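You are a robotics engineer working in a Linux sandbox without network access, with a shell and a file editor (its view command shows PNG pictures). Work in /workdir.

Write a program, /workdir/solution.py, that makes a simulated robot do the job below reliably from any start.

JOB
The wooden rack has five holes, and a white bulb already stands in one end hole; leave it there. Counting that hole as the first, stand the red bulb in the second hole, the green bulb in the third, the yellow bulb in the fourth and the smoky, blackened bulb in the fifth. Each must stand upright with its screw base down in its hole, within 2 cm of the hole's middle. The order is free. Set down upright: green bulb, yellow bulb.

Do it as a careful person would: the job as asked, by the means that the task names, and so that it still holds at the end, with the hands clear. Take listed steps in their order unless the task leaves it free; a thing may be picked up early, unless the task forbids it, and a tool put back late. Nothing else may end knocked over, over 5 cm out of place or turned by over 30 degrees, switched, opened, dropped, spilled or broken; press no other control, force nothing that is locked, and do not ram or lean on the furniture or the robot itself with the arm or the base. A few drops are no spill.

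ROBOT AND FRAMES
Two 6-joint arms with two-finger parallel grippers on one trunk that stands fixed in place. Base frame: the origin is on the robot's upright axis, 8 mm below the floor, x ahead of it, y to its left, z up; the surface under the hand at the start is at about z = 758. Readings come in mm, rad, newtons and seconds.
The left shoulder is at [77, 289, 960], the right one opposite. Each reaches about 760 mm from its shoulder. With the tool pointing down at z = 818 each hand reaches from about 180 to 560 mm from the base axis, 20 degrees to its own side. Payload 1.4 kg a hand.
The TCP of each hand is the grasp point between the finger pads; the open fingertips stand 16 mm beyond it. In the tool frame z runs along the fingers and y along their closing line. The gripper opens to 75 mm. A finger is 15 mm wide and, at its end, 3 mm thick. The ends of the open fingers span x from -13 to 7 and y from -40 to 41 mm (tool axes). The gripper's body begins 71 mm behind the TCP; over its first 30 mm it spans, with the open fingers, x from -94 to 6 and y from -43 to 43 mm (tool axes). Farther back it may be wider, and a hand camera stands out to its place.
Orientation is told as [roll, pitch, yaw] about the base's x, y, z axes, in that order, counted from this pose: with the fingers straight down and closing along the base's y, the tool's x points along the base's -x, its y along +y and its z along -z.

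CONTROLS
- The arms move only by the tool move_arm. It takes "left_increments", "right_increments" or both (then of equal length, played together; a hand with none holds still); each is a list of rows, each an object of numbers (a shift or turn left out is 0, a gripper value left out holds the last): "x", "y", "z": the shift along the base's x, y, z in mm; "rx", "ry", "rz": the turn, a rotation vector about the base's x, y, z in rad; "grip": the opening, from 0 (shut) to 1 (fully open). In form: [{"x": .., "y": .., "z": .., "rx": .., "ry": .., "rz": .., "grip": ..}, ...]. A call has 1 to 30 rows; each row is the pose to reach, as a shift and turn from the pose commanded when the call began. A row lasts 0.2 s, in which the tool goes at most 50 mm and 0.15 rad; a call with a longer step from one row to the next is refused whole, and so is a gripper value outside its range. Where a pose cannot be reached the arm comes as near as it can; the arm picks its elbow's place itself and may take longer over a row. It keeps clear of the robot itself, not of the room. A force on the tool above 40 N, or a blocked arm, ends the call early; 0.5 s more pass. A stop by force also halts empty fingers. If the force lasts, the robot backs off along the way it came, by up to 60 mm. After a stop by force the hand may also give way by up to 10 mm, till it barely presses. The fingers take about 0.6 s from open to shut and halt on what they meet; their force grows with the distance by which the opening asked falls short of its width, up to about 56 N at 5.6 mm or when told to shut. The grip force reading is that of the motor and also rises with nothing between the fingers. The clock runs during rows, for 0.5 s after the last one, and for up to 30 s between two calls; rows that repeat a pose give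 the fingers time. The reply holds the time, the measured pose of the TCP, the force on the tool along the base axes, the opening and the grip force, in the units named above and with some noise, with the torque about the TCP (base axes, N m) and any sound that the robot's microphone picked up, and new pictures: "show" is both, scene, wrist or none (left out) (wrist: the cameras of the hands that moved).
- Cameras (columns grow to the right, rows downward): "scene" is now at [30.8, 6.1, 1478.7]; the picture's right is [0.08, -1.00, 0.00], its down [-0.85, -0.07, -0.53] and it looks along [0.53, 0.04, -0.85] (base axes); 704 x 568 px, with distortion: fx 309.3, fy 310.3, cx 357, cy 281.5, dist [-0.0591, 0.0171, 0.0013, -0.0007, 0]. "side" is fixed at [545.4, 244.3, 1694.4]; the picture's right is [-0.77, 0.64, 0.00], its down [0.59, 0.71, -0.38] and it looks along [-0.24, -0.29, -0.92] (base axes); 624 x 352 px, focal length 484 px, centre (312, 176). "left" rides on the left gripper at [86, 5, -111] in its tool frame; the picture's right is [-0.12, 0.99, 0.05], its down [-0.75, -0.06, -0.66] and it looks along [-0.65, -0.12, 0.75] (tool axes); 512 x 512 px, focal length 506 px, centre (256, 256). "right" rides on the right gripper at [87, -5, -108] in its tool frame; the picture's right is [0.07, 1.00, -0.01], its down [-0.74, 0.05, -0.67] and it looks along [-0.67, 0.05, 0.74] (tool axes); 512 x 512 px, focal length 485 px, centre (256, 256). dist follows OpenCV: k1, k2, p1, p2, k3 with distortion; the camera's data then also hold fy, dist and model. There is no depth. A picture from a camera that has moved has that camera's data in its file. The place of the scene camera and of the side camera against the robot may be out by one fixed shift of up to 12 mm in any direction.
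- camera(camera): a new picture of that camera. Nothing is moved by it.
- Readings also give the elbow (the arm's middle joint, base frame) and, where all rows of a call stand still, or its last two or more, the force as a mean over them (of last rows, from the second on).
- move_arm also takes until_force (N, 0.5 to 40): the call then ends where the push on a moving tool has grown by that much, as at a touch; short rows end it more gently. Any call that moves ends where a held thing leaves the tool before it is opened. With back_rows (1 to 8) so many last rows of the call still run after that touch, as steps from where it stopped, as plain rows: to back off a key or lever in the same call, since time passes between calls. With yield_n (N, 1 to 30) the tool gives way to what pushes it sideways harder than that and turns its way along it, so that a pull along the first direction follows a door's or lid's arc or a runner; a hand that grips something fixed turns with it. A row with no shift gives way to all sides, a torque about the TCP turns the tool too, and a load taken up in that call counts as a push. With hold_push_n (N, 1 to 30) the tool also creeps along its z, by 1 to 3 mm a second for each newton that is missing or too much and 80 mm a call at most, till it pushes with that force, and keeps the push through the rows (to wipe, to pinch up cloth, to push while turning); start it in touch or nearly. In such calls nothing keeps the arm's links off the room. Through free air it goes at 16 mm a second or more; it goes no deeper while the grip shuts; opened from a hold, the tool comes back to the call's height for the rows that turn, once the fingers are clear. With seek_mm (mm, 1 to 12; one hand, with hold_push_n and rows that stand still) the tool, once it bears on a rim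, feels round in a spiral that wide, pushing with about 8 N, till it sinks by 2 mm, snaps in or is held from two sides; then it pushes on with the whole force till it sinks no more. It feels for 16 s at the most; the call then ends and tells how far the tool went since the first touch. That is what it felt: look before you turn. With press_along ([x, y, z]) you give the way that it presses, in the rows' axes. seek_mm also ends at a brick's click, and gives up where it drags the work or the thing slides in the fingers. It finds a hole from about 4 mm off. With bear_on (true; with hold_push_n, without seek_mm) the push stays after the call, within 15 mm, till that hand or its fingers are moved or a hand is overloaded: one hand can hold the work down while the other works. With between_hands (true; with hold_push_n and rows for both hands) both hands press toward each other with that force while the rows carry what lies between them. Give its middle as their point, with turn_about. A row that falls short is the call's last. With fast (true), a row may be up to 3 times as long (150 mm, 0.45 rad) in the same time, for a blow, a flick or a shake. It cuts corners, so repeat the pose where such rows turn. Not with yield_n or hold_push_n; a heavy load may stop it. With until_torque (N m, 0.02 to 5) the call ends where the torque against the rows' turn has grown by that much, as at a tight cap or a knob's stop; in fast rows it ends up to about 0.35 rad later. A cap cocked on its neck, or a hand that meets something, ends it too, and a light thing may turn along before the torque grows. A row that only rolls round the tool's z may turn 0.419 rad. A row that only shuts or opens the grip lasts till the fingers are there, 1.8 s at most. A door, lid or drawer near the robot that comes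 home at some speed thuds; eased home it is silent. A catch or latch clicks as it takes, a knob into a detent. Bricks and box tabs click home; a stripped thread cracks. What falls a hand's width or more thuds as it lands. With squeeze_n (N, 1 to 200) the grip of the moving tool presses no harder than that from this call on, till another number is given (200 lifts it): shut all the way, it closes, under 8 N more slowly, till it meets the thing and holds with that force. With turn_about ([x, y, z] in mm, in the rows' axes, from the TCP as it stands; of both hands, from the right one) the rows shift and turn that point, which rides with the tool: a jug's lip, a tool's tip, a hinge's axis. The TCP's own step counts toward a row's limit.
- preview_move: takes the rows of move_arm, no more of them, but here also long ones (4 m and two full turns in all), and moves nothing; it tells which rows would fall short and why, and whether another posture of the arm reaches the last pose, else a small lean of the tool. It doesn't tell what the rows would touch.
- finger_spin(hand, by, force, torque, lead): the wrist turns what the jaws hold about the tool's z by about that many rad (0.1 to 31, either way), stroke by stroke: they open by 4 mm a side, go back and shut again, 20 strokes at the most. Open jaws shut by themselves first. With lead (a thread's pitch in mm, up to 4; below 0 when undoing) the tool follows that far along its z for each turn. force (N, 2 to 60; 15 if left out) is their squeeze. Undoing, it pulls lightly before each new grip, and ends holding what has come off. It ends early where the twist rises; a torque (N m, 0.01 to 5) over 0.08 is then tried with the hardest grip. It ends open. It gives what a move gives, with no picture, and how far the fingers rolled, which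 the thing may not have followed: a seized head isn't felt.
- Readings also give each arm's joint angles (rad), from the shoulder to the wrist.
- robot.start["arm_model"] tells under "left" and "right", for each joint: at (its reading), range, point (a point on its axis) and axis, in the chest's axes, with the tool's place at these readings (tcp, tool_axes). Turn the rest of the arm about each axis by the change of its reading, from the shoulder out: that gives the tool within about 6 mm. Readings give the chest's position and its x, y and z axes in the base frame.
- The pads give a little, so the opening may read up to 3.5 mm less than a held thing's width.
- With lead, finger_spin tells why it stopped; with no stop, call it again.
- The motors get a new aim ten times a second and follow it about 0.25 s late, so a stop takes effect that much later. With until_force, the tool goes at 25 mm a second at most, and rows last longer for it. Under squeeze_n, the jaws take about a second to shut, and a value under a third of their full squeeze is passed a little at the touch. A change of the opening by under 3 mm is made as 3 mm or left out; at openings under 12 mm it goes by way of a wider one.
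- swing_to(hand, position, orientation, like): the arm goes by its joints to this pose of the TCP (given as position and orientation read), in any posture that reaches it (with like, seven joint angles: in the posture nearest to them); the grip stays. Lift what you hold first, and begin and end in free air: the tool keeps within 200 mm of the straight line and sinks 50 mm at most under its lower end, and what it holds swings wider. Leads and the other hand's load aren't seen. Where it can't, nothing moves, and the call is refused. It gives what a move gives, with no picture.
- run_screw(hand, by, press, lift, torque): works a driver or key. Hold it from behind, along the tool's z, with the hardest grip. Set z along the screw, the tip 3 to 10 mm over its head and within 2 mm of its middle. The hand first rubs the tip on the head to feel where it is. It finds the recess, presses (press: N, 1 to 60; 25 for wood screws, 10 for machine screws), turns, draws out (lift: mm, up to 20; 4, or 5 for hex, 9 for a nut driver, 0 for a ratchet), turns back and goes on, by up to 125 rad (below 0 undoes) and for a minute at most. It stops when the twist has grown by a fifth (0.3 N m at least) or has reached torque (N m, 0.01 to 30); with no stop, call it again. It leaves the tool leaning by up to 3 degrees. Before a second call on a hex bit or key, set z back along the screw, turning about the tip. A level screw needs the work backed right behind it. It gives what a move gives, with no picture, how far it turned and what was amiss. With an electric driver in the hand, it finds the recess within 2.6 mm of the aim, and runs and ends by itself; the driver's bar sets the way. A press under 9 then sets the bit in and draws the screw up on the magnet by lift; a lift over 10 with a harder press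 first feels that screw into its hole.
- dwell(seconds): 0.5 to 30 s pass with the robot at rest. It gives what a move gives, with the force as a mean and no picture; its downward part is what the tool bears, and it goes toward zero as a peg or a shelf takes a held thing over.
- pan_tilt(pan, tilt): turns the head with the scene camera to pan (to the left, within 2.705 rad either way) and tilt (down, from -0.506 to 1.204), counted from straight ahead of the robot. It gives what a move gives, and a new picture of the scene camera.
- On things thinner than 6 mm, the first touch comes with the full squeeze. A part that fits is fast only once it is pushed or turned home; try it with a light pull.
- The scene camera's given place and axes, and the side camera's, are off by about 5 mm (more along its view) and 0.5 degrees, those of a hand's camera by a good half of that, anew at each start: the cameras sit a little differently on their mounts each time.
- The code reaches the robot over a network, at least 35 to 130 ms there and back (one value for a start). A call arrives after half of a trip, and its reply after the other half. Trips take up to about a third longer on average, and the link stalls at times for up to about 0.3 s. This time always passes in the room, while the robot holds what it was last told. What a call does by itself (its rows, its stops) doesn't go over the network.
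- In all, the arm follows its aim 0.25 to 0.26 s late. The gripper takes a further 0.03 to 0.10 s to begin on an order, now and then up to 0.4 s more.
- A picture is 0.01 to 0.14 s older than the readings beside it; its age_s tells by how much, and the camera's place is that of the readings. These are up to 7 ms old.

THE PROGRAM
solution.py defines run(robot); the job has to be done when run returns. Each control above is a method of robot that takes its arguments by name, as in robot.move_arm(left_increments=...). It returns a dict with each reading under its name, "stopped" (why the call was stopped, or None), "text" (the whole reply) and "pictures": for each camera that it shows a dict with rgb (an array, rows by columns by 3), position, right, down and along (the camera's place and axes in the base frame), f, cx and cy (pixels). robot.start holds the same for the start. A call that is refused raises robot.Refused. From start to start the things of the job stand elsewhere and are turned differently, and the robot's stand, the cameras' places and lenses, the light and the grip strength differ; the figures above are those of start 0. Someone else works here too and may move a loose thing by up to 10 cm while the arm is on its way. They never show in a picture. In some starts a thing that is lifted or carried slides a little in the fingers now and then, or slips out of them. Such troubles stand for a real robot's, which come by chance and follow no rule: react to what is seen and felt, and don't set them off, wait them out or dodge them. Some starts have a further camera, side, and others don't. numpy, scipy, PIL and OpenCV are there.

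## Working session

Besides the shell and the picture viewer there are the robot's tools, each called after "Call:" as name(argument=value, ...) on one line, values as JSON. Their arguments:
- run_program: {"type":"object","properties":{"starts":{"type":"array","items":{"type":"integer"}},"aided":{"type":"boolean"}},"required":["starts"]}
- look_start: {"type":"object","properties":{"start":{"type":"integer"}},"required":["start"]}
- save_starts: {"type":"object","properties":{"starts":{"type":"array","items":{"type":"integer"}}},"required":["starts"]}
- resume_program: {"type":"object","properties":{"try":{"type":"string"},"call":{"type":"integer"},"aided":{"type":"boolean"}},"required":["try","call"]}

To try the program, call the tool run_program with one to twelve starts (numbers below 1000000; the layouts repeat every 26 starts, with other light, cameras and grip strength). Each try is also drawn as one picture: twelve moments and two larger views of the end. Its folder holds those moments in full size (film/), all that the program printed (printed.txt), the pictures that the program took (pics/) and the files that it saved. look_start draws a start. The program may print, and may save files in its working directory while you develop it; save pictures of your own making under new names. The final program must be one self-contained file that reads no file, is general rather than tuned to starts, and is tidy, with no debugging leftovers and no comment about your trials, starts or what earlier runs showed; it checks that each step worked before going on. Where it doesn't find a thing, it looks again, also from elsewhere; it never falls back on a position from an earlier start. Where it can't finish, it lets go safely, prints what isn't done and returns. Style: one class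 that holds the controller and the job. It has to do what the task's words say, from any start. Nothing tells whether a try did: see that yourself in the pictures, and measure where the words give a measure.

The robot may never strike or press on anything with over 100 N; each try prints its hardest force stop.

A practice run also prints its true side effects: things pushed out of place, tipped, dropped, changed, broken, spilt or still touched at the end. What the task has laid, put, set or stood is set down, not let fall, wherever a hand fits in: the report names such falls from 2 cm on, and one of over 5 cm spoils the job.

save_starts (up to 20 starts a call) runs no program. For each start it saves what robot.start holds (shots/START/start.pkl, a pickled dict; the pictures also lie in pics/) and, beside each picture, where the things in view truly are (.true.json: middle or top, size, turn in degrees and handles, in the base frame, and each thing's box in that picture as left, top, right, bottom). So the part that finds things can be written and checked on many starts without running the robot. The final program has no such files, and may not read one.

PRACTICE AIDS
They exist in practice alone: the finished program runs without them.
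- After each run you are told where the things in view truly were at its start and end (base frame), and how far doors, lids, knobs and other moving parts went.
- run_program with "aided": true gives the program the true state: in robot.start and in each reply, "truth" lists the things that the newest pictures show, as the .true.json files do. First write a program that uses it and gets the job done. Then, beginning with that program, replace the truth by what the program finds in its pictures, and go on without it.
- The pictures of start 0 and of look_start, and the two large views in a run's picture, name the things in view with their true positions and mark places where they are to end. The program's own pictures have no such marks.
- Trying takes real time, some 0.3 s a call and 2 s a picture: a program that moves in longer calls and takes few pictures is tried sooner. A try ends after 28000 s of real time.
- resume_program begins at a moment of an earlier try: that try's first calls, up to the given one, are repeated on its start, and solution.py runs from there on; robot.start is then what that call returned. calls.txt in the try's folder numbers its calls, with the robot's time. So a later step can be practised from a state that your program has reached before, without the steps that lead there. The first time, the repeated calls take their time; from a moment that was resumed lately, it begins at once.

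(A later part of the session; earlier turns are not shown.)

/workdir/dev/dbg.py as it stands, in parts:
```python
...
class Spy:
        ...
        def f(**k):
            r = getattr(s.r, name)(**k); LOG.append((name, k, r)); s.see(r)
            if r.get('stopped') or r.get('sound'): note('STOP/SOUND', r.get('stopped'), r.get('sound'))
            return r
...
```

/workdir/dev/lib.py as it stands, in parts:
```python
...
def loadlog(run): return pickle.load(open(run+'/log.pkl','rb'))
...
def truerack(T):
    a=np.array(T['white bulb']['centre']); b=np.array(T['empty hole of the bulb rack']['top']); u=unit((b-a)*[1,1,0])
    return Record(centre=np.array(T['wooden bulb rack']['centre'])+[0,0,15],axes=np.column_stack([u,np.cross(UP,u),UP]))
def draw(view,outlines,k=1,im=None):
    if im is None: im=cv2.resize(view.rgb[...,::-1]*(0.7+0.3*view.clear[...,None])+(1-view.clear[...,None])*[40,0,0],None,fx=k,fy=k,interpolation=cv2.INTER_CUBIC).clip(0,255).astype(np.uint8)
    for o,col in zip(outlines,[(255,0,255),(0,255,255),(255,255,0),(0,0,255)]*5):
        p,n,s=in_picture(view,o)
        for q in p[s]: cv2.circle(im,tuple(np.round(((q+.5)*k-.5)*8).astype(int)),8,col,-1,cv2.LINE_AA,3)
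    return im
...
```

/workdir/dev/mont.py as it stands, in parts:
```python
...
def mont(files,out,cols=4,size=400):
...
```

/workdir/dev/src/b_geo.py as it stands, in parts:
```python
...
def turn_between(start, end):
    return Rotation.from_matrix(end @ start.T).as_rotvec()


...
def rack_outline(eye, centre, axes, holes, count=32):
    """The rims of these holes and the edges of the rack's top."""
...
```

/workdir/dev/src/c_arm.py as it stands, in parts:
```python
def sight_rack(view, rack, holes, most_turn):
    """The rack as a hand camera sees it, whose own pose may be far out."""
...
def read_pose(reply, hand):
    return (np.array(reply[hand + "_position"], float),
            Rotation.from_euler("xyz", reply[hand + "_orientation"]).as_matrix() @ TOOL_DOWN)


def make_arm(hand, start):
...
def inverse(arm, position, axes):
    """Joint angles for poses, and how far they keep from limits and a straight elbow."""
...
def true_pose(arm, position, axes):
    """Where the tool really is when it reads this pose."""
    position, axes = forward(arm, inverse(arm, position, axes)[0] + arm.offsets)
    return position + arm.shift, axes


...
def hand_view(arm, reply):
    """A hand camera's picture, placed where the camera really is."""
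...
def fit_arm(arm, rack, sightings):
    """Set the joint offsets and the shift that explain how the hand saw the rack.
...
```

```bash
cd /workdir && cat dev/src/c_arm.py dev/dbg.py
```

```text
def sight_rack(view, rack, holes, most_turn):
    """The rack as a hand camera sees it, whose own pose may be far out."""
    tops, best, best_score = hole_tops(rack) - view.eye, None, 0
    pairs = itertools.permutations(find_dark_spots(view, rack.centre[2]), 2)
    for spots, indices in itertools.product(pairs, itertools.combinations(holes, 2)):
        seen, known = unit(np.array(spots) - view.eye), tops[list(indices)]
        rotation = Rotation.align_vectors(seen, unit(known))[0]
        ratio = norm(unit(known[0]) - unit(known[1])) / norm(seen[0] - seen[1])
        if rotation.magnitude() > most_turn or not 0.8 < ratio < 1.25:
            continue
        offset = rack.centre - view.eye + (ratio - 1) * known.mean(0)
        guess = Record(centre=view.eye + rotation.apply(offset),
                       axes=rotation.as_matrix() @ rack.axes)
        found = fit_rack(view, guess, holes, [8, 8, 8, 0.04, 0.04, 0.04], (10, 6, 4, 3))
        score = agreement(view, rack_outline(view.eye, found.centre, found.axes, holes), 0.8)[0].sum()
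        if found.match > 0.55 and score > best_score:
            best, best_score = found, score
    return best


# Arms ----------------------------------------------------------------------
# A pose is a pair of the TCP's position and the tool's axes (as columns).

def turned(matrices, vectors):
    return (matrices @ np.asarray(vectors, float)[..., None])[..., 0]


def angle_about(axis, start, end):
    return np.arctan2(dot(axis, np.cross(start, end)),
                      dot(start, end) - dot(axis, start) * dot(axis, end))


def read_pose(reply, hand):
    return (np.array(reply[hand + "_position"], float),
            Rotation.from_euler("xyz", reply[hand + "_orientation"]).as_matrix() @ TOOL_DOWN)


def make_arm(hand, start):
    model, chest = start["arm_model"][hand], np.array(start["chest position"])
    position, axes = read_pose(start, hand)
    camera = make_view(start["pictures"][hand])
    camera.eye, camera.axes = (camera.eye - position) @ axes, axes.T @ camera.axes
    return Record(
        hand=hand, camera=camera, command=(position, axes),
        at=np.array(model["at"]), limits=np.array(model["range"]),
        pivots=np.array(model["point"]) + chest, hinges=unit(np.array(model["axis"])),
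        tcp=np.array(model["tcp"]) + chest,
        tool=Rotation.from_matrix(np.transpose(model["tool_axes"])).as_matrix(),
        offsets=np.zeros(7), shift=np.zeros(3), calibrated=False, load=None)


def forward(arm, joints):
    """The pose of the tool at these joint angles."""
    position, axes = arm.tcp, arm.tool
    for i in reversed(range(len(arm.at))):
        rotation = turn((joints[..., i, None] - arm.at[i]) * arm.hinges[i])
        position, axes = arm.pivots[i] + turned(rotation, position - arm.pivots[i]), rotation @ axes
    return position, axes


def inverse(arm, position, axes):
    """Joint angles for poses, and how far they keep from limits and a straight elbow."""
    base, shoulder, _, elbow, wrist, cross, flange = arm.pivots
    swing, pitch, _, _, _, wave, roll = arm.hinges
    hub = flange + roll * dot(cross - flange, roll)
    change = axes @ arm.tool.T
    aim = position + turned(change, hub - arm.tcp) - base
    swung = angle_about(swing, hub - base, aim)
    change = turn(-swung * swing) @ change
    pointing = turned(change, roll)
    waved = ((np.arcsin(np.clip(dot(pointing, pitch), -1, 1)) - np.arcsin(roll @ pitch))
             * np.sign(pitch @ np.cross(wave, roll)))
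    pitched = angle_about(pitch, roll, pointing)
    rolled = angle_about(pointing, turned(turn(pitched * pitch), wave), turned(change, wave))
    reach = (base + turned(turn(-swung * swing), aim) - shoulder
             - turned(turn(pitched * pitch), hub - wrist))
    upper, fore = elbow - shoulder, wrist - elbow
    bend = np.arccos(np.clip((dot(reach, reach) - upper @ upper - fore @ fore)
                             / (2 * norm(upper) * norm(fore)), -1, 1))
    bent = bend - angle_about(pitch, upper, fore)
    raised = angle_about(pitch, upper + turned(turn(bent * pitch), fore), reach)
    joints = arm.at + np.concatenate(
        [swung, raised, 0 * bent, bent, pitched - raised - bent, waved, rolled], -1)
    room = np.minimum(joints - arm.limits[:, 0], arm.limits[:, 1] - joints)
    room[..., 2] = bend[..., 0] - 0.25
    return joints, room.min(-1)


def true_pose(arm, position, axes):
    """Where the tool really is when it reads this pose."""
    position, axes = forward(arm, inverse(arm, position, axes)[0] + arm.offsets)
    return position + arm.shift, axes


def read_joints(arm, position, axes):
    """What the joints read when the tool really has this pose."""
    return inverse(arm, position - arm.shift, axes)[0] - arm.offsets


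def joint_room(arm, position, axes):
    """How far the joints keep from their limits, both as they are and as they read."""
    as_read = forward(arm, read_joints(arm, position, axes))
    return np.minimum(inverse(arm, position - arm.shift, axes)[1], inverse(arm, *as_read)[1])


def without_gripper(camera, gap):
    """A view in the tool's frame with the fingers and their mount left out."""
    for side in (1, -1):
        camera = hide(camera, finger_points(gap, side, FINGER[:, 0]), 7)
    return hide(camera, grid([-94, 10], [-90, 90], [-64, -90]), 7)


def hand_view(arm, reply):
    """A hand camera's picture, placed where the camera really is."""
    view = make_view(reply["pictures"][arm.hand])
    view.eye, view.axes = arm.camera.eye, arm.camera.axes
    view = without_gripper(view, reply[arm.hand + "_finger_gap"])
    position, axes = true_pose(arm, *read_pose(reply, arm.hand))
    view.eye, view.axes = position + axes @ view.eye, axes @ view.axes
    return view


def fit_arm(arm, rack, sightings):
    """Set the joint offsets and the shift that explain how the hand saw the rack.

    A sighting holds the joints' readings and the rack's centre and axes in the
    tool's frame. Returns how far each sighting stays off, in mm.
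    """
    joints, centres, frames = (np.array(column) for column in zip(*sightings))
    spreads = np.r_[JOINT_ERROR, 12, 12, 12]

    def errors(x):
        arm.offsets, arm.shift = np.split(x * spreads, [-3])
        position, axes = forward(arm, joints + arm.offsets)
        return np.hstack([position + arm.shift + turned(axes, centres) - rack.centre,
                          200 * turn_between(rack.axes, axes @ frames)])

    return norm(errors(least_squares(lambda x: np.r_[errors(x).ravel() / 2, x], 0 * spreads).x))


# ---- development only ----
import pickle, time, traceback
np.set_printoptions(suppress=True, precision=1, linewidth=220, legacy="1.25")
LOG, TRUTH, SK = [], {}, [0]
TN = {'red': 'red bulb', 'green': 'green bulb', 'yellow': 'yellow bulb', 'smoky': 'blackened bulb', 'white': 'white bulb'}
def fmt(a):
    if isinstance(a, float): return '%.2f' % a
    if isinstance(a, (list, tuple)): return '(' + ' '.join(map(fmt, a)) + ')'
    return str(a)
def note(*a):
    with open('notes.txt', 'a') as f: print('#%d' % (len(LOG) - 1), *map(fmt, a), file=f)
def sketch(view, bulb=None, rack=None, holes=()):
    im = (view.rgb[..., ::-1] * (0.8 + 0.2 * view.clear[..., None])).astype(np.uint8).copy()
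    full = Record(**{**vars(view), 'clear': np.ones_like(view.clear)})
    for v, o, col in ((full, bulb and bulb_outline(view.eye, bulb.centre, bulb.axis, bulb.name == 'smoky'), (255, 0, 255)), (view, rack and rack_outline(view.eye, rack.centre, rack.axes, holes), (255, 255, 0))):
        if o:
            p, n, s = in_picture(v, o)
            for q in p[s]: cv2.circle(im, tuple(np.round(q * 8).astype(int)), 6, col, -1, cv2.LINE_AA, 3)
    cv2.imwrite('sk%03d.png' % (len(LOG) - 1), im)
class Spy:
    def __init__(s, robot):
        s.r, s.start, s.Refused = robot, robot.start, robot.Refused; LOG.append(('start', {}, robot.start)); s.see(robot.start)
    def see(s, r):
        for t in r.get('truth', []):
            o = TRUTH.get(t['name'])
            if o and 'centre' in t and ('bulb' in t['name']) and norm(np.array(o['centre']) - t['centre']) > 6 and min(norm(np.array(r.get(h + '_position', [0, 0, 0])) - t['centre']) + (r.get(h + '_finger_gap', 0) > 65) * 99 for h in SIDE) > 60:
                note('TRUTH moved', t['name'], o['centre'], t['centre'], t.get('tilt'))
            TRUTH[t['name']] = t
    def __getattr__(s, name):
        def f(**k):
            r = getattr(s.r, name)(**k); LOG.append((name, k, r)); s.see(r)
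            if r.get('stopped') or r.get('sound'): note('STOP/SOUND', r.get('stopped'), r.get('sound'))
            return r
        return f
def wrapped(main):
    def run(robot):
        try: main(Spy(robot))
        except Exception: print(traceback.format_exc()); note(traceback.format_exc())
        finally: pickle.dump(LOG, open('log.pkl', 'wb'))
    return run
```

```bash
cd /workdir && cat dev/src/d_job.py
```

```text
# Grips ---------------------------------------------------------------------

def standing(name, centre):
    return Record(name=name, centre=centre, axis=-UP)


def ball_centres(bulb):
    return bulb.centre + np.outer(BALLS[:, 0], bulb.axis)


def without_bulb(view, bulb, margin):
    """The view with a bulb, grown by a margin in mm, left out."""
    ring = level(np.arange(24) * np.pi / 12)
    ring = ring @ tipping(UP, unit(bulb.centre - view.eye)).T
    rims = ball_centres(bulb)[:, None] + (BALLS[:, 1, None, None] + margin) * ring
    for pair in zip(rims, rims[1:]):
        view = hide(view, np.vstack(pair), 2)
    return view


def tipping(start, end):
    """The least rotations that take unit vectors into others."""
    hinge = np.cross(start, end)
    return turn(unit(hinge) * np.arctan2(norm(hinge)[..., None], dot(start, end)))


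def holding(centre, axes, back=0.0):
    """The pose that holds a globe at this centre, drawn back along the tool."""
    return centre - turned(axes, GRIP + [0, 0, back]), axes


def gripper_points(arm, gap):
    """Points on the fingers, the gripper's body and its camera, in the tool frame."""
    heights = np.linspace(FINGER[0, 0], FINGER[-1, 0], 8)
    return np.vstack([finger_points(gap, 1, heights), finger_points(gap, -1, heights),
                      grid([-94, -44, 6], [-55, -20, 20, 55], [-71]),
                      arm.camera.eye + grid([-25, 25], [-25, 25], [15])])


def leaning(arm, point, tilt, yaw):
    """Tool axes that point down, turned by yaw and tilted away from the shoulder."""
    hinge = unit(np.cross(point - arm.pivots[0], UP))
    return turn(tilt * hinge) @ turn(yaw * UP) @ TOOL_DOWN


def poses_between(arm, start, end, step):
    """Poses on the straight way; a long turn goes the way that the wrist can."""
    first, last = inverse(arm, *start)[0], inverse(arm, *end)[0]
    if abs(last[-1] - first[-1]) > 2.4:
        middle = (start[0] + end[0]) / 2, forward(arm, (first + last) / 2)[1]
        legs = [(start, middle), (middle, end)]
    else:
        legs = [(start, end)]
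    poses = []
    for (origin, frame), (goal, goal_frame) in legs:
        spin = turn_between(frame, goal_frame)
        count = int(max(norm(goal - origin) / step, norm(spin) / 0.11)) + 1
        poses += [(origin + share * (goal - origin), turn(share * spin) @ frame)
                  for share in np.arange(1, count + 1) / count]
    return poses


def way_through(arm, waypoints, step):
    poses = [pose for start, end in zip(waypoints, waypoints[1:])
             for pose in poses_between(arm, start, end, step)]
    return tuple(np.array(column) for column in zip(*poses))


def foot_visibility(arm, holds):
    """How well the hand camera sees a held bulb's foot and what is under it, up to 1."""
    camera = arm.camera
    to_globe, to_screw = GRIP - camera.eye, unit(GRIP + COLLAR * holds - camera.eye)
    beside_globe = norm(np.cross(to_screw, to_globe)) - GLOBE
    pixels = project(camera, GRIP + (FOOT + 12) * holds)
    inside = np.minimum(pixels, camera.clear.shape[0] - pixels).min(-1)
    return np.minimum(np.minimum((beside_globe + 5) / 8, (inside - 15) / 60), 1)


class BulbJob:
    """The controller and the job. A step that fails raises RuntimeError."""

    def __init__(self, robot):
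        self.robot = robot
        self.reply = robot.start
        self.arms = [make_arm(hand, robot.start) for hand in SIDE]
        self.bench = BENCH_Z
        self.rack = None
        self.bulbs = {}

    # Moving ----------------------------------------------------------------

    def pose(self, arm):
        return true_pose(arm, *read_pose(self.reply, arm.hand))

    def send(self, arm, rows, show=False, **options):
        try:
            self.reply = self.robot.move_arm(**{arm.hand + "_increments": rows},
                                             show="wrist" if show else "none", **options)
        except self.robot.Refused as refusal:
            raise RuntimeError(f"a move was refused: {refusal}") from refusal
        if self.reply["stopped"]:
            arm.command = read_pose(self.reply, arm.hand)
            raise RuntimeError(f"the {arm.hand} arm stopped: {self.reply['stopped']}")

    def play(self, arm, joints, show=False):
        """Run through joint readings, one to a row."""
        for first in range(0, len(joints), 30):
            positions, axes = forward(arm, joints[first:first + 30])
            steps = np.hstack([positions - arm.command[0], turn_between(arm.command[1], axes)])
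            self.send(arm, [dict(zip(("x", "y", "z", "rx", "ry", "rz"), row))
                            for row in steps.tolist()], show and first + 30 >= len(joints))
            arm.command = positions[-1], axes[-1]

    def move(self, arm, *waypoints, step=30.0, settle=True, show=False):
        """Go through poses. To settle, a fading shake frees the joints from their friction."""
        way = way_through(arm, [true_pose(arm, *arm.command), *waypoints], step)
        joints = read_joints(arm, *way)
        if settle:
            shake = np.linspace(1, 0, 10) * (-1) ** np.arange(10)
            joints = np.vstack([joints, joints[-1] + np.outer(shake, JOINT_STICTION)])
        self.play(arm, joints, show)

    def look_from(self, arm, *waypoints, **manner):
        self.move(arm, *waypoints, show=True, **manner)
        return hand_view(arm, self.reply)

    def above(self, pose):
        """The pose raised to the height where an empty hand travels."""
        position, axes = pose
        way = unit(UP - axes[..., 2])
        rise = np.maximum(self.bench + TRAVEL_HEIGHT - position[..., 2:], 0)
        return position + way * rise / way[..., 2:], axes

    def park(self, arm):
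        place, here = PARKED * [1, SIDE[arm.hand], 1], self.pose(arm)
        if norm(here[0] - place) > 40:
            self.move(arm, self.above(here), (place, TOOL_DOWN), step=40)

    def clearance(self, points, without):
        """How far points keep from the bench, the rack and all bulbs but one."""
        local = (points - self.rack.centre + RACK_HEIGHT / 2 * UP) @ self.rack.axes
        outside = np.abs(local) - np.array([RACK_LENGTH, RACK_WIDTH, RACK_HEIGHT]) / 2
        room = np.minimum(points[..., 2] - self.bench, outside.max(-1))
        for bulb in self.bulbs.values():
            if bulb.name != without:
                for centre, radius in zip(ball_centres(bulb), BALLS[:, 1]):
                    room = np.minimum(room, norm(points - centre) - radius)
        return room

    # Looking ---------------------------------------------------------------

    def seats(self):
        return hole_tops(self.rack) + SEAT * UP

    def empty_holes(self):
        return [index for index, seat in enumerate(self.seats())
                if all(norm(bulb.centre - seat) > 15 for bulb in self.bulbs.values())]

    def survey(self):
        for arm in self.arms:
            self.park(arm)
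        self.reply = self.robot.pan_tilt(pan=0.0, tilt=1.0)
        view = make_view(self.reply["pictures"]["scene"])
        spots = grid(np.arange(*BENCH_X, 3.0), np.arange(*BENCH_Y, 3.0), [FOOT])
        rack = find_rack(view, self.bench, find_globes(view, spots + self.bench * UP),
                         30 if self.rack is None else 0.01)
        if rack is None:
            raise RuntimeError("the rack is not in sight")
        self.rack, self.bench = rack, rack.centre[2] - RACK_HEIGHT
        self.bulbs = {"white": standing("white", self.seats()[0])}
        view = without_bulb(view, self.bulbs["white"], 0)
        for name, places in find_globes(view, spots + self.bench * UP).items():
            if places:
                self.bulbs[name] = standing(name, places[0])
                high = at_height(view, places[0] - view.eye, self.seats()[0, 2])
                if norm(self.seats() - high).min() < 10:
                    self.bulbs[name].centre = self.seats()[norm(self.seats() - high).argmin()]

    def viewpoint(self, arm, point, axes, distance):
        """A pose at travel height or above that shows a point ahead of the fingers."""
        sight = turned(axes, unit(np.array([0, 0, 45.0]) - arm.camera.eye)
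                       + rays(arm.camera, arm.camera.middle * [1, 0.6]))
        start, sight = point - turned(axes, arm.camera.eye), unit(sight)
        least = (self.bench + TRAVEL_HEIGHT - start[..., 2:]) / np.maximum(-sight[..., 2:], 0.1)
        return start - sight * np.maximum(distance, least), axes

    def overlook(self, arm, point, tilt, yaw, distance):
        """The viewpoint with about this tilt that the arm reaches."""
        for extra in np.arange(0, 0.7, 0.05):
            axes = leaning(arm, point, tilt + extra, -SIDE[arm.hand] * yaw)
            pose = self.viewpoint(arm, point, axes, distance)
            if inverse(arm, *pose)[1] > 0.15:
                return pose
        raise RuntimeError(f"the {arm.hand} hand cannot look there")

    def calibrate(self, arm):
        """Find the arm's joint errors from several views of the rack."""
        holes, sightings = self.empty_holes(), []
        middle = hole_tops(self.rack)[holes].mean(0)
        for tilt, yaw, distance in ((0.1, 0, 380), (0.45, 0.5, 300), (0.15, 1.5, 330), (0.5, 1.3, 260)):
            view = self.look_from(arm, self.overlook(arm, middle, tilt, yaw, distance))
            found = sight_rack(view, self.rack, holes, 0.15 if sightings else 0.35)
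            if found is not None:
                position, axes = self.pose(arm)
                sightings.append((inverse(arm, *read_pose(self.reply, arm.hand))[0],
                                  (found.centre - position) @ axes, axes.T @ found.axes))
                misses = fit_arm(arm, self.rack, sightings)
        if len(sightings) < 3 or misses.max() > 14:
            arm.offsets, arm.shift = 0 * arm.offsets, 0 * arm.shift
            raise RuntimeError(f"the {arm.hand} hand's views of the rack disagree")
        arm.calibrated = True
        note("cal", arm.hand, misses, np.degrees(arm.offsets), arm.shift)

    def find_loose(self, view, bulb, spread):
        """A loose bulb in a hand's picture, within a spread of where it was."""
        shifts = np.arange(-spread, spread + 1, 2.5)
        heights = (self.bench + np.arange(GLOBE, 110, 9) - bulb.centre[2] if spread > 30
                   else [-4, 0, 4])
        for other in self.bulbs.values():
            if other.name != bulb.name and norm(other.centre - view.eye) < norm(bulb.centre - view.eye):
                view = without_bulb(view, other, 2)
        found = []
        for spot in find_globes(view, bulb.centre + grid(shifts, shifts, heights))[bulb.name]:
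            centre = fit_globe(view, spot)
            if centre[2] > self.bench + FOOT - 12:
                axes = -UP[None]
            else:
                bearing, dip = grid(np.arange(0, 2 * np.pi, 0.05), np.arange(-0.3, 0.8, 0.065)).T
                axes = np.cos(dip)[:, None] * level(bearing) - np.outer(np.sin(dip), UP)
            found.append(fit_bulb(view, bulb.name, centre, axes))
        best = max(found, key=lambda item: item.match, default=None)
        note("loose", bulb.name, [(f.centre - bulb.centre, f.axis * 57.3, f.match) for f in found])
        sketch(view, best)
        if best is None or best.match < 0.3:
            raise RuntimeError(f"the {bulb.name} bulb is not where it was")
        return best

    def find_between_fingers(self, arm, view, load):
        """The bulb in a hand's picture that lies about like this load, in the tool frame."""
        view = Record(**{**vars(view), "eye": arm.camera.eye, "axes": arm.camera.axes,
                         "clear": np.ones_like(view.clear)})
        shifts, leans = np.arange(-12, 12.1, 1.2), np.arange(-0.3, 0.31, 0.025)
        spots = load.centre + grid(shifts, shifts[5:-5], shifts)
        roundness = match(view, globe_outline(view.eye, spots, 64), 2.5)
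        starts = [load.centre] + [spots[i] for i in best_apart(spots, roundness, 3, 4)]
        found = [fit_bulb(view, load.name, centre, turn(grid(leans, leans, [0])) @ load.axis)
                 for centre in starts]
        best = max(found, key=lambda bulb: bulb.match - norm(bulb.centre - load.centre) / 200)
        note("held", best.centre, best.axis * 57.3, "lean", (self.pose(arm)[1] @ best.axis)[:2] * 57.3, best.match, [(norm(f.centre - best.centre), f.match) for f in found if norm(f.centre - best.centre) > 0.7])
        sketch(view, best)
        if best.match < 0.2:
            raise RuntimeError(f"the {load.name} bulb is not seen between the fingers")
        return best

    def find_held(self, arm, view):
        """The held bulb in its hand's picture; keeps how it lies in the fingers."""
        arm.load = self.find_between_fingers(arm, view, arm.load)
        return self.held(arm)

    def held(self, arm):
        position, axes = self.pose(arm)
        return Record(name=arm.load.name, centre=position + axes @ arm.load.centre,
                      axis=axes @ arm.load.axis)

    def find_rack_near(self, view, rack, held, spread):
        """The rack in a hand's picture, past the held bulb."""
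        holes, shifts = self.empty_holes(), np.arange(-spread, spread + 1, 1.5)
        view = without_bulb(view, held, 0.5)
        for bulb in self.bulbs.values():
            view = without_bulb(view, bulb, 4)
        centres = rack.centre + grid(shifts, shifts, [-4, 0, 4])
        values, _ = agreement(view, rack_outline(view.eye, centres, rack.axes, holes), 2.0)
        guess = Record(centre=centres[values.sum(-1).argmax()], axes=rack.axes)
        found = fit_rack(view, guess, holes, [3, 3, 3, 0.01, 0.01, 0.015], (8, 5, 3, 3))
        note("rack", found.centre - rack.centre, np.degrees(turn_between(rack.axes, found.axes)), found.match)
        sketch(view, held, found, holes)
        if found.match < 0.15:
            raise RuntimeError("the rack is not where it was")
        return found

    # Planning --------------------------------------------------------------

    def merit(self, arm, bulb, axes, watched):
        """How good it is to take or leave a bulb with these tool axes; below 0 won't do.

        The arm has to reach, the gripper to keep clear, and the camera should
        see the spot that lies so far along the bulb's axis as watched tells.
        """
        grip, back = holding(bulb.centre, axes), holding(bulb.centre, axes, STANDOFF)
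        lifted = grip[0] + (self.bench + CARRY_HEIGHT - bulb.centre[2]) * UP, axes
        room = np.min([joint_room(arm, *pose) for pose in (grip, lifted, self.above(back))], 0)
        points = gripper_points(arm, OPEN) - GRIP
        points = np.vstack([points - [0, 0, back] for back in (0, STANDOFF)])
        clear = np.zeros_like(room)
        clear[room > 0] = self.clearance(
            bulb.centre + points @ np.swapaxes(axes[room > 0], -1, -2), bulb.name).min(-1)
        spot = bulb.centre + watched * bulb.axis
        sight = unit(grip[0] + turned(axes, arm.camera.eye) + 0.7 * watched * UP - spot)
        beside = np.min([norm(other.centre - spot - sight * np.maximum(dot(sight, other.centre - spot), 0))
                         for other in self.bulbs.values() if other.name != bulb.name], 0)
        return np.min([(room - 0.03) / 0.3, (clear - 3) / 15,
                       np.clip(0.4 + (beside - GLOBE) / 30, 0.05, 1)], 0)

    def plan(self, bulb, goal, holds, worth):
        """The best arm and tool axes to take a bulb and to leave it at the goal.

        holds are the bulb's possible axes in the tool frame; worth(arm) rates them.
        """
        spins, best = np.radians(np.arange(0, 360, 7.5)), Record(score=-np.inf)
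        upright = tipping(holds @ TOOL_DOWN.T, -UP) @ TOOL_DOWN
        upright = turn(np.outer(spins, UP)) @ upright[:, None]
        take, leave = tipping(-UP, bulb.axis) @ upright, tipping(-UP, goal.axis) @ upright
        for arm in self.arms:
            merits = np.broadcast_arrays(self.merit(arm, bulb, take, 25)[:, :, None],
                                         self.merit(arm, goal, leave, SEAT)[:, None],
                                         worth(arm)[:, None, None])
            rolls = [inverse(arm, *holding(end.centre, axes))[0][..., -1]
                     for end, axes in ((bulb, take), (goal, leave))]
            effort = (0.1 * np.abs(rolls[0][:, :, None] - rolls[1][:, None])
                      + norm(bulb.centre + goal.centre - 2 * arm.pivots[0]) / 2000)
            worst = np.min(merits, 0)
            scores = np.where(worst > 0, worst + np.sum(merits, 0) - effort, -np.inf)
            hold, first, second = np.unravel_index(scores.argmax(), scores.shape)
            if scores.max() > best.score:
                best = Record(score=scores.max(), arm=arm, take=take[hold, first],
                              leave=leave[hold, second], goal=goal,
                              info=(holds[hold] * 57.3, np.degrees(spins[[first, second]]), [m[hold, first, second] for m in merits]))
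        return best

    def plan_insertion(self, bulb):
        holds = unit(grid(np.arange(-0.1, 0.61, 0.1), np.arange(-0.6, 0.61, 0.1), [1]))
        goal = standing(bulb.name, self.seats()[HOLE_OF[bulb.name]])
        plan = self.plan(bulb, goal, holds,
                         lambda arm: foot_visibility(arm, holds) - 1.2 * holds[:, 1] ** 2)
        note("plan", bulb.name, plan.score, plan.arm.hand, plan.info)
        return plan

    # Handling --------------------------------------------------------------

    def pick(self, arm, bulb, axes):
        """Come down on a bulb, looking on the way, and grip its globe."""
        back = holding(bulb.centre, axes, STANDOFF)
        view = self.look_from(arm, self.above(self.pose(arm)), self.viewpoint(arm, bulb.centre, axes, 0))
        bulb = self.find_loose(view, bulb, 120)
        back = holding(bulb.centre, axes, STANDOFF)
        bulb = self.find_loose(self.look_from(arm, self.above(back), back, step=20), bulb, 15)
        self.move(arm, holding(bulb.centre, axes, STANDOFF - 15), settle=False)
        for _ in range(4):
            view = self.look_from(arm, holding(bulb.centre, axes), step=10)
            position, frame = self.pose(arm)
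            arm.load = Record(name=bulb.name, centre=(bulb.centre - position) @ frame,
                              axis=bulb.axis @ frame)
            bulb = self.find_held(arm, view)
            note("at grip", arm.load.centre - GRIP)
            if (np.abs(arm.load.centre - GRIP) < [3, 1.5, 3.5]).all():
                break
        self.send(arm, [{"grip": 0.0}], squeeze_n=SQUEEZE)
        del self.bulbs[bulb.name]
        self.check_grip(arm)

    def check_grip(self, arm):
        if not 2 * GLOBE - 9 < self.reply[arm.hand + "_finger_gap"] < 2 * GLOBE + 4:
            raise RuntimeError(f"the {arm.hand} hand does not hold its bulb")

    def carrying(self, arm, foot, axes, axis=-UP):
        """The pose near these tool axes that gives the held bulb this foot and axis."""
        axes = tipping(axes @ arm.load.axis, axis) @ axes
        return foot - turned(axes, arm.load.centre + FOOT * arm.load.axis), axes

    def carry(self, arm, goal, axes):
        """Lift the bulb and take it over the goal, low and round what is in the way."""
        def over(centre, frame, height):
            return np.r_[centre[:2], self.bench + height] - frame @ arm.load.centre, frame

        position, start_axes = self.pose(arm)
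        start = position + start_axes @ arm.load.centre
        points = np.vstack([gripper_points(arm, 2 * GLOBE), ball_centres(arm.load)])
        radii = np.r_[np.zeros(len(points) - len(BALLS)), BALLS[:, 1]]
        aside = unit(np.cross(goal - start, UP))
        frames = way_through(arm, [(position, start_axes), holding(goal, axes)], 10)[1]
        ways, scores = [], []
        for share, detour, rise in grid([0.25, 0.5, 0.75], np.arange(-120, 121, 30), [0, 40, 85]):
            via = start + share * (goal - start) + detour * aside
            way = [over(start, start_axes, CARRY_HEIGHT + rise),
                   over(via, frames[int(share * len(frames))], CARRY_HEIGHT + rise),
                   over(goal, axes, CARRY_HEIGHT + rise), over(goal, axes, CARRY_HEIGHT)]
            places, turns = way_through(arm, way, 12)
            clear = self.clearance(places[:, None] + points @ np.swapaxes(turns, 1, 2), None) - radii
            ways.append(way)
            scores.append(min(clear.min(), 20) + 100 * min(joint_room(arm, places, turns).min(), 0.05)
                          - abs(detour) / 40 - rise / 15)
        note("carry", max(scores), grid([0.25, 0.5, 0.75], np.arange(-120, 121, 30), [0, 40, 85])[np.argmax(scores)])
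        way = ways[int(np.argmax(scores))]
        self.move(arm, way[0], step=12)
        self.check_grip(arm)
        view = self.look_from(arm, *way[1:], step=22)
        self.check_grip(arm)
        return view
```

```bash
cd /workdir && cat dev/x1.py; echo -----; cat dev/x2.py; echo ------; cat dev/x3.py; echo -----; cat dev/lib.py; cat dev/mont.py
```

```text
def main(robot):
    J = BulbJob(robot); J.survey()
    for arm in J.arms: J.calibrate(arm); J.park(arm)
    for name in ('red', 'green', 'yellow', 'smoky'):
        J.survey(); bulb = J.bulbs[name]; plan = J.plan_insertion(bulb); arm = plan.arm
        J.pick(arm, bulb, plan.take)
        view = J.carry(arm, plan.goal.centre, plan.leave)
        rack = J.rack
        for h, sp in ((10, 20), (6, 6), (None, 4)):
            held = J.find_held(arm, view); rack = J.find_rack_near(view, rack, held, sp); hole = hole_tops(rack)[HOLE_OF[name]]
            note('foot', held.centre + FOOT * held.axis - hole, 'true tilt', TRUTH[TN[name]]['tilt'])
            if h: view = J.look_from(arm, J.carrying(arm, hole + h * UP, plan.leave), step=6)
        def foot():
            p, R = J.pose(arm); return p + R @ (arm.load.centre + FOOT * arm.load.axis) - hole
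        view = J.look_from(arm, J.carrying(arm, hole - 14 * UP, plan.leave), step=3, settle=False)
        note('down', foot(), J.reply[arm.hand + '_contact_force'])
        for k in range(4):
            if foot()[2] < -6: break
            t = np.arange(30) / 30; r = np.interp(k + t, [0, 2, 4], [3, 9, 1])
            P = hole - 14 * UP + r[:, None] * level(t * 2 * np.pi * 4)
            p, R = J.carrying(arm, P, plan.leave); J.play(arm, read_joints(arm, p, np.array([R] * 30)))
            note('spiral', foot(), J.reply[arm.hand + '_contact_force'], TRUTH[TN[name]]['centre'], TRUTH[TN[name]]['tilt'])
        if foot()[2] > -6: return
        hole[:2] += foot()[:2]
        view = J.look_from(arm, J.carrying(arm, hole - 27 * UP, plan.leave), step=4)
        note('seat', foot(), J.reply[arm.hand + '_contact_force'], TRUTH[TN[name]]['centre'], TRUTH[TN[name]]['tilt'])
        J.send(arm, [{'grip': 1.0}]); p, R = J.pose(arm)
        J.look_from(arm, (p - STANDOFF * R[:, 2], R), step=10); note('left', TRUTH[TN[name]]['centre'], TRUTH[TN[name]]['tilt'])
    J.survey()
run = wrapped(main)
-----
def main(robot):
    J = BulbJob(robot); J.survey(); name = 'yellow'
    arm = J.plan_insertion(J.bulbs[name]).arm; J.calibrate(arm); J.arms = [arm]
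    bulb = J.bulbs[name]; plan = J.plan_insertion(bulb)
    J.pick(arm, bulb, plan.take)
    view = J.carry(arm, plan.goal.centre, plan.leave)
    rack = J.rack; rng = np.random.default_rng(int(J.bench * 10))
    def foot():
        p, R = J.pose(arm); return p + R @ (arm.load.centre + FOOT * arm.load.axis) - hole
    def joints(f, axis=-UP): return read_joints(arm, *J.carrying(arm, f, plan.leave, axis))
    def press(q):
        p, R = forward(arm, q + 1e-3 * np.vstack([np.zeros(7), np.eye(7)])); z = (p + R @ (arm.load.centre + FOOT * arm.load.axis))[:, 2]
        lever = (z[1:] - z[0]) / 1e-3; return -lever / (lever @ lever)
    alt = lambda n: (-1.) ** np.arange(n)
    for trial, (method, off) in enumerate(itertools.product('BAC', [(0, 0), (0, 0), (2.5, 0), (-2.5, 0), (0, 2.5), (0, -2.5)])):
        held = J.find_held(arm, view); rack = J.find_rack_near(view, rack, held, 15); hole = hole_tops(rack)[HOLE_OF[name]]
        out = rack.axes[:, 1] * np.sign(rack.axes[0, 1]); aim = hole + off[0] * out + off[1] * np.cross(UP, out); res = []
        if method == 'A':
            axis = unit(-UP + 0.14 * out)
            J.move(arm, J.carrying(arm, aim + 5 * out + 8 * UP, plan.leave, axis), step=6); res.append(foot())
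            q = joints(aim + 5 * out + 2 * UP, axis); P = press(q) * 22
            J.play(arm, q + np.outer(np.linspace(0, 1, 8), P) + np.outer(alt(8) * np.linspace(.7, 0, 8), JOINT_STICTION)); res.append(foot())
            J.play(arm, np.array([joints(aim + s * out, axis) for s in np.linspace(5, -8, 20)]) + P + np.outer(alt(20) * np.minimum(np.linspace(4, 0, 20), .8), JOINT_STICTION)); res.append(foot())
        if method == 'B':
            J.move(arm, J.carrying(arm, aim + 6 * UP, plan.leave), step=6); res.append(foot())
            q = joints(aim); P = press(q) * 22
            J.play(arm, q + np.outer(np.linspace(0, 1, 8), P) + np.outer(alt(8) * np.linspace(.7, 0, 8), JOINT_STICTION), show=trial < 2); res.append(foot()); c = aim.copy()
            for k in range(3):
                if foot()[2] < -4: break
                c[:2] -= 0.7 * (foot() + hole - aim)[:2]
                J.play(arm, np.array([joints(c + r * level(i * 1.3)) for i, r in enumerate(np.linspace(10, 0, 24))]) + P); res.append(foot())
        if method == 'C':
            J.move(arm, J.carrying(arm, aim + 4 * UP, plan.leave), step=6); res.append(foot())
            try: J.send(arm, [{'z': 0.0}] * 3, hold_push_n=4, seek_mm=7, press_along=[0, 0, -1])
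            except RuntimeError as e: note(str(e))
            res.append(foot()); note(J.reply['text'][:300].replace('\n', ' '))
            arm.command = read_pose(J.reply, arm.hand)
        note('RES', method, off, *res, 'tilt', TRUTH[TN[name]]['tilt'], np.array(TRUTH[TN[name]]['centre']), np.array(TRUTH['wooden bulb rack']['centre']))
        f = foot(); J.move(arm, J.carrying(arm, hole + f * [1, 1, 0] + 25 * UP, plan.leave), step=6)
        if method == 'C': arm.command = read_pose(J.reply, arm.hand)
        view = J.look_from(arm, J.carrying(arm, hole + 22 * UP, plan.leave), step=6)
run = wrapped(main)
------
def main(robot):
    J = BulbJob(robot); J.survey(); rng = np.random.default_rng(int(J.bench * 10)); name = ['smoky', 'red', 'green'][int(TRUTH['red bulb']['centre'][0]) % 3]
    arm = J.plan_insertion(J.bulbs[name]).arm; J.calibrate(arm); J.arms = [arm]
    bulb = J.bulbs[name]; plan = J.plan_insertion(bulb)
    J.pick(arm, bulb, plan.take)
    view = J.carry(arm, plan.goal.centre, plan.leave)
    rack = J.rack
    def foot():
        p, R = J.pose(arm); return p + R @ (arm.load.centre + FOOT * arm.load.axis) - hole
    for trial in range(20):
        held = J.find_held(arm, view); rack = J.find_rack_near(view, rack, held, 15); hole = hole_tops(rack)[HOLE_OF[name]]
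        off = np.r_[rng.uniform(-2.5, 2.5, 2), 0] * (trial > 3); bias = np.zeros(3); res = []
        axes = J.carrying(arm, hole, plan.leave)[1]
        for k in range(4):
            J.move(arm, J.carrying(arm, hole + off + (7 + 2 * (k == 0)) * UP + bias, axes), step=6)
            q = inverse(arm, *arm.command)[0]
            p, R = forward(arm, q + arm.offsets + np.outer([0, 1e-3], np.eye(7)[1])); way = np.diff(p + R @ (arm.load.centre + FOOT * arm.load.axis), axis=0)[0] * 1e3
            f = foot(); land = f - way * f[2] / way[2]; res.append(f - off)
            want = off + 6 * way / way[2]
            if norm(land - off) < 0.5 and f[2] > 2.5: break
            bias = bias + (want - f) * (1 if k == 0 else 0.6) + 2 * UP * (k == 0)
        J.play(arm, q + np.outer(np.linspace(0.015, 0.024 + (f[2] + 6) / -way[2], 8), np.eye(7)[1]), show=trial < 4)
        g = foot()
        note('RES', 'IN ' if g[2] < -3.5 else 'out', off[:2], 'land', land[:2], 'end', g, '|', *res, TRUTH[TN[name]]['tilt'], np.array(TRUTH['wooden bulb rack']['centre']))
        J.play(arm, q + np.outer(np.linspace(0.015, -0.024, 4), np.eye(7)[1]))
        view = J.look_from(arm, J.carrying(arm, hole + bias * [1, 1, 0] + 24 * UP, axes), step=6)
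run = wrapped(main)
-----
import glob,pickle,sys,time,os
for f in sorted(glob.glob('/workdir/dev/src/*.py')): exec(compile(open(f).read(),f,'exec'))
from mont import mont
np.set_printoptions(suppress=True,precision=1,linewidth=200)
def loadlog(run): return pickle.load(open(run+'/log.pkl','rb'))
TN={'red':'red bulb','green':'green bulb','yellow':'yellow bulb','smoky':'blackened bulb','white':'white bulb'}
def truerack(T):
    a=np.array(T['white bulb']['centre']); b=np.array(T['empty hole of the bulb rack']['top']); u=unit((b-a)*[1,1,0])
    return Record(centre=np.array(T['wooden bulb rack']['centre'])+[0,0,15],axes=np.column_stack([u,np.cross(UP,u),UP]))
def draw(view,outlines,k=1,im=None):
    if im is None: im=cv2.resize(view.rgb[...,::-1]*(0.7+0.3*view.clear[...,None])+(1-view.clear[...,None])*[40,0,0],None,fx=k,fy=k,interpolation=cv2.INTER_CUBIC).clip(0,255).astype(np.uint8)
    for o,col in zip(outlines,[(255,0,255),(0,255,255),(255,255,0),(0,0,255)]*5):
        p,n,s=in_picture(view,o)
        for q in p[s]: cv2.circle(im,tuple(np.round(((q+.5)*k-.5)*8).astype(int)),8,col,-1,cv2.LINE_AA,3)
    return im
def fmt(a):
    if isinstance(a, float): return '%.2f' % a
    if isinstance(a, (list, tuple)): return '(' + ' '.join(map(fmt, a)) + ')'
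    return str(a)
def note(*a): print(*map(fmt,a))
def sketch(*a): pass
import sys,glob,cv2,numpy as np
def mont(files,out,cols=4,size=400):
    ims=[]
    for f in files:
        im=cv2.imread(f) if isinstance(f,str) else f
        im=cv2.resize(im,(size,int(round(size*im.shape[0]/im.shape[1]))),interpolation=cv2.INTER_AREA if size<im.shape[1] else cv2.INTER_CUBIC)
        if isinstance(f,str): cv2.putText(im,f.split('/')[-1][:-4],(3,14),0,0.5,(0,255,255),1)
        ims.append(im)
    H=max(i.shape[0] for i in ims); ims=[np.pad(i,((0,H-i.shape[0]),(0,0),(0,0))) for i in ims]
    while len(ims)%cols: ims.append(ims[0]*0)
    cv2.imwrite(out,np.vstack([np.hstack(ims[i:i+cols]) for i in range(0,len(ims),cols)]))
if __name__=='__main__':
    mont(sys.argv[3:],'/workdir/dev/m0.png',int(sys.argv[1]),int(sys.argv[2]))
```

```bash
cd /workdir && cat runs/010_start11/notes.txt | head -30; ls runs/010_start11 runs/010_start11/pics; cat dev/t_cal2.py | head -60; grep RES runs/010_start0/notes.txt | head -8; cat runs/010_start0/printed.txt | tail -20
```

```text
#3 plan smoky 3.56 right ([21.3 -0.  53.2] [52.5 52.5] (1.00 1.00 1.00))
#7 Traceback (most recent call last):
  File "solution.py", line 1050, in run
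    try: main(Spy(robot))
         ~~~~^^^^^^^^^^^^
  File "solution.py", line 1056, in main
    arm = J.plan_insertion(J.bulbs[name]).arm; J.calibrate(arm); J.arms = [arm]
                                               ~~~~~~~~~~~^^^^^
  File "solution.py", line 823, in calibrate
    raise RuntimeError(f"the {arm.hand} hand's views of the rack disagree")
RuntimeError: the right hand's views of the rack disagree

runs/010_start11:
calls.txt
film
film.png
log.pkl
notes.txt
pics
printed.txt
solution.py

runs/010_start11/pics:
000_left.json
000_left.png
000_right.json
000_right.png
000_scene.json
000_scene.png
000_side.json
000_side.png
004_scene.json
004_scene.png
005_right.json
005_right.png
007_right.json
007_right.png
008_right.json
008_right.png
010_right.json
010_right.png
from lib import *
if not os.path.exists('dev/obs.pkl'):
  cal=pickle.load(open('dev/cal.pkl','rb')); D={}
  for run in sorted(glob.glob('runs/007_*')):
    log=loadlog(run); r=[x[2] for x in log if x[0]=='pan_tilt'][0]; T={t['name']:t for t in r['truth']}; tr=truerack(T)
    for h in ('right','left'):
        arm=make_arm(h,log[0][2]); R=[x[2] for x in log[1:] if h in x[2].get('pictures',{})]
        arm.offsets,arm.shift,rack,_=cal[run,h]; obs=[]
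        for x in R[:6]:
            w=hand_view(arm,x); f=sight_rack(w,rack,[1,2,3,4],0.15); p,A=true_pose(arm,*read_pose(x,h))
            obs.append((inverse(arm,*read_pose(x,h))[0],(f.centre-p)@A,A.T@f.axes))
        arm.camera=None; D[run,h]=(arm,obs,rack,tr)
  pickle.dump(D,open('dev/obs.pkl','wb'))
D=pickle.load(open('dev/obs.pkl','rb'))
def lever(arm,q):
    # d(height of hand)/dq as a stand-in for gravity torque
    def hz(q):
        p,A=forward(arm,q); return (p+A@np.array([-30,0,-100.]))[...,2]
    return (hz(q[:,None]+1e-3*np.eye(7))-hz(q)[:,None])/1e-3
def fit(arm,obs,rack,sh,flex,back,mount,use,mean=0):
    q,c,A=(np.array(k) for k in zip(*obs)); L=lever(arm,q); sp=np.r_[[.05]*7,[sh]*3,flex*np.array([0,1/400,0,1/250,1/60,1/60,1/14]),[back]*7,[mount*2.5]*3,[mount*.005]*3]
    def err(x):
        y=x*sp; p,R=forward(arm,q+y[:7]-(y[10:17]+mean)*L-y[17:24]*np.tanh(L/[1,1,1,1,5,5,1])); p=p+y[7:10]+R@y[24:27]; R=R@turn(y[27:30])
        return np.c_[p+turned(R,c+34*A[:,:,0])-rack.centre-34*rack.axes[:,0],np.degrees(Rotation.from_matrix(R@A@rack.axes.T).as_rotvec())]
    x=least_squares(lambda x:np.r_[(err(x)[use]/[2,2,2,.5,.6,.4]).ravel(),x],0*sp).x
    return x*sp,err(x)
for name,k in dict(plain=(10,0,0,0),mount=(10,0,0,1),flex=(10,.03,0,0),back=(10,0,.01,0),all=(10,.03,.01,1),noshift=(0,.03,.01,1)).items():
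    E=[];X=[];LO=[]
    for key,(arm,obs,rack,tr) in D.items():
        y,e=fit(arm,obs,tr,*k,list(range(6))); E.append(e); X.append(y)
        LO.append(fit(arm,obs,tr,*k,[0,1,3,4])[1][[2,5]])
    E=np.concatenate(E); X=np.array(X); LO=np.concatenate(LO)
    print(name,'rms',np.sqrt((E**2).mean(0)),'held out',np.sqrt((LO**2).mean(0)),'shift',X[:,7:10].mean(0),X[:,7:10].std(0))
    if k[1]: print('   flex',(X[:,10:17]*[0,400,0,250,60,60,14]*1e3).mean(0),(X[:,10:17]*[0,400,0,250,60,60,14]*1e3).std(0))
    if k[2]: print('   back',(X[:,17:24]*1e3).mean(0),(X[:,17:24]*1e3).std(0))
    print('   off',np.degrees(X[:,:7]).mean(0),np.degrees(X[:,:7]).std(0))
#18 RES IN  [0. 0.] land [ 0.3 -0.3] end [ -1.7   1.1 -10.3] | [-1.2  0.4  5.4] [ 2.  -2.2  9.2] [ 2.5 -1.9  8.4] 3 [504. -15. 773.]
#24 RES IN  [-0. -0.] land [ 0.4 -0.3] end [ -2.1   0.5 -11.1] | [-2.6  2.1  3.1] [ 1.9 -2.9 10.9] [ 2.  -1.5  6.4] 4 [504. -15. 773.]
#31 RES IN  [-0.  0.] land [-0.7  0.7] end [-1.1  1.6 -8.2] | [-1.4 -0.2  5.9] [ 0.7 -1.1  9.5] [ 1.7 -1.1  4. ] [ 0.6 -0.3  5. ] 3 [504. -15. 773.]
#38 RES IN  [-0.  0.] land [ 1.1 -1. ] end [ -1.7   1.5 -13.4] | [-2.7  0.1  4.5] [ 3.1 -0.9  8.1] [0.3 0.4 5.6] [ 3.4 -2.7  8.9] 4 [504. -15. 773.]
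#45 RES IN  [-1.9 -1.8] land [-1.4 -1.6] end [-1.8 -0.8 -6.4] | [-2.4  0.4  5.8] [ 3.5 -1.8 11.3] [ 2.9 -1.6  6.1] [ 1.  -0.1  1.7] 2 [504. -15. 773.]
#51 RES IN  [-1.7  1.1] land [-1.6  1.1] end [-2.   1.6 -5.8] | [-2.9  1.5  3.8] [ 3.5 -2.9  9.8] [ 1.1 -0.8  4.1] 3 [504. -15. 773.]
#58 RES IN  [ 1.  -2.5] land [-0.1 -0.9] end [-1.9  0.9 -9.2] | [-3.3  1.7  4.5] [ 5.5 -3.9 11.2] [ 1.1 -1.3  2.1] [0.4 0.5 5.6] 4 [504. -15. 773.]
#65 RES IN  [ 0.2 -1.9] land [ 0.3 -1.7] end [-2.5  0.3 -9.3] | [-2.5  1.5  3. ] [ 3.6 -1.7 12.7] [ 2.4 -2.7  6.6] [ 1.  -0.4  3.3] 3 [504. -15. 773.]
```

View /workdir/start0/pics/000_scene.png

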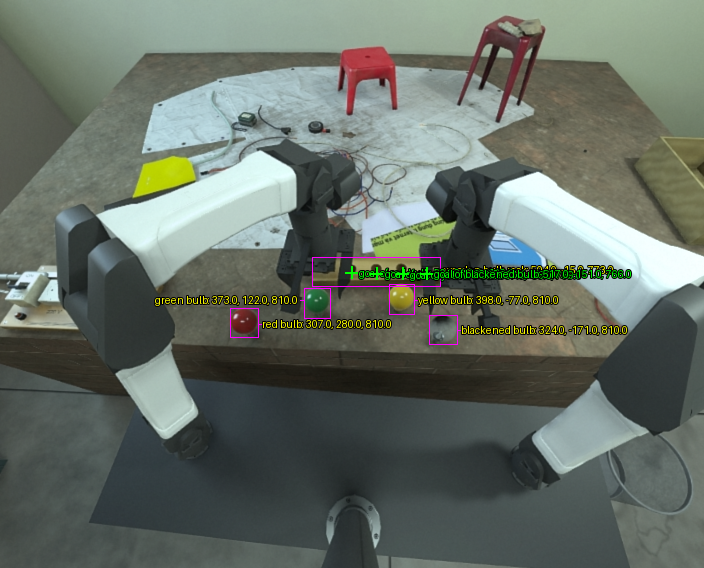

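```bash
cd /workdir && cat > dev/t_c11.py <<'EOF'
from lib import *
log=loadlog(sys.argv[1])
r=[x[2] for x in log if x[0]=='pan_tilt'][0]; T={t['name']:t for t in r['truth']}; rack=truerack(T)
h='right'; arm=make_arm(h,log[0][2]); R=[x[2] for x in log[1:] if h in x[2].get('pictures',{})]
S=[];ims=[]
for x in R[:4]:
    w=hand_view(arm,x); t=time.time(); f=sight_rack(w,rack,[1,2,3,4],0.15 if S else 0.35); p,A=true_pose(arm,*read_pose(x,h))
    print(time.time()-t, f and (f.centre-rack.centre, np.degrees(turn_between(rack.axes,f.axes)), f.match))
    ims.append(draw(w,[rack_outline(w.eye,q.centre,q.axes,[1,2,3,4]) for q in (rack,f) if q]))
    if f:
        S.append((inverse(arm,*read_pose(x,h))[0],(f.centre-p)@A,A.T@f.axes)); print(fit_arm(arm,rack,S),np.degrees(arm.offsets),arm.shift)
mont(ims,'dev/m0.png',2,512)
EOF
PYTHONPATH=dev python dev/t_c11.py runs/010_start11
```

```text
Traceback (most recent call last):
  File "/workdir/dev/t_c11.py", line 1, in <module>
    from lib import *
  File "/workdir/dev/lib.py", line 2, in <module>
    for f in sorted(glob.glob('/workdir/dev/src/*.py')): exec(compile(open(f).read(),f,'exec'))
                                                         ~~~~^^^^^^^^^^^^^^^^^^^^^^^^^^^^^^^^^^
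  File "/workdir/dev/src/a_const.py", line 10, in <module>
    import cv2
ModuleNotFoundError: No module named 'cv2'
```

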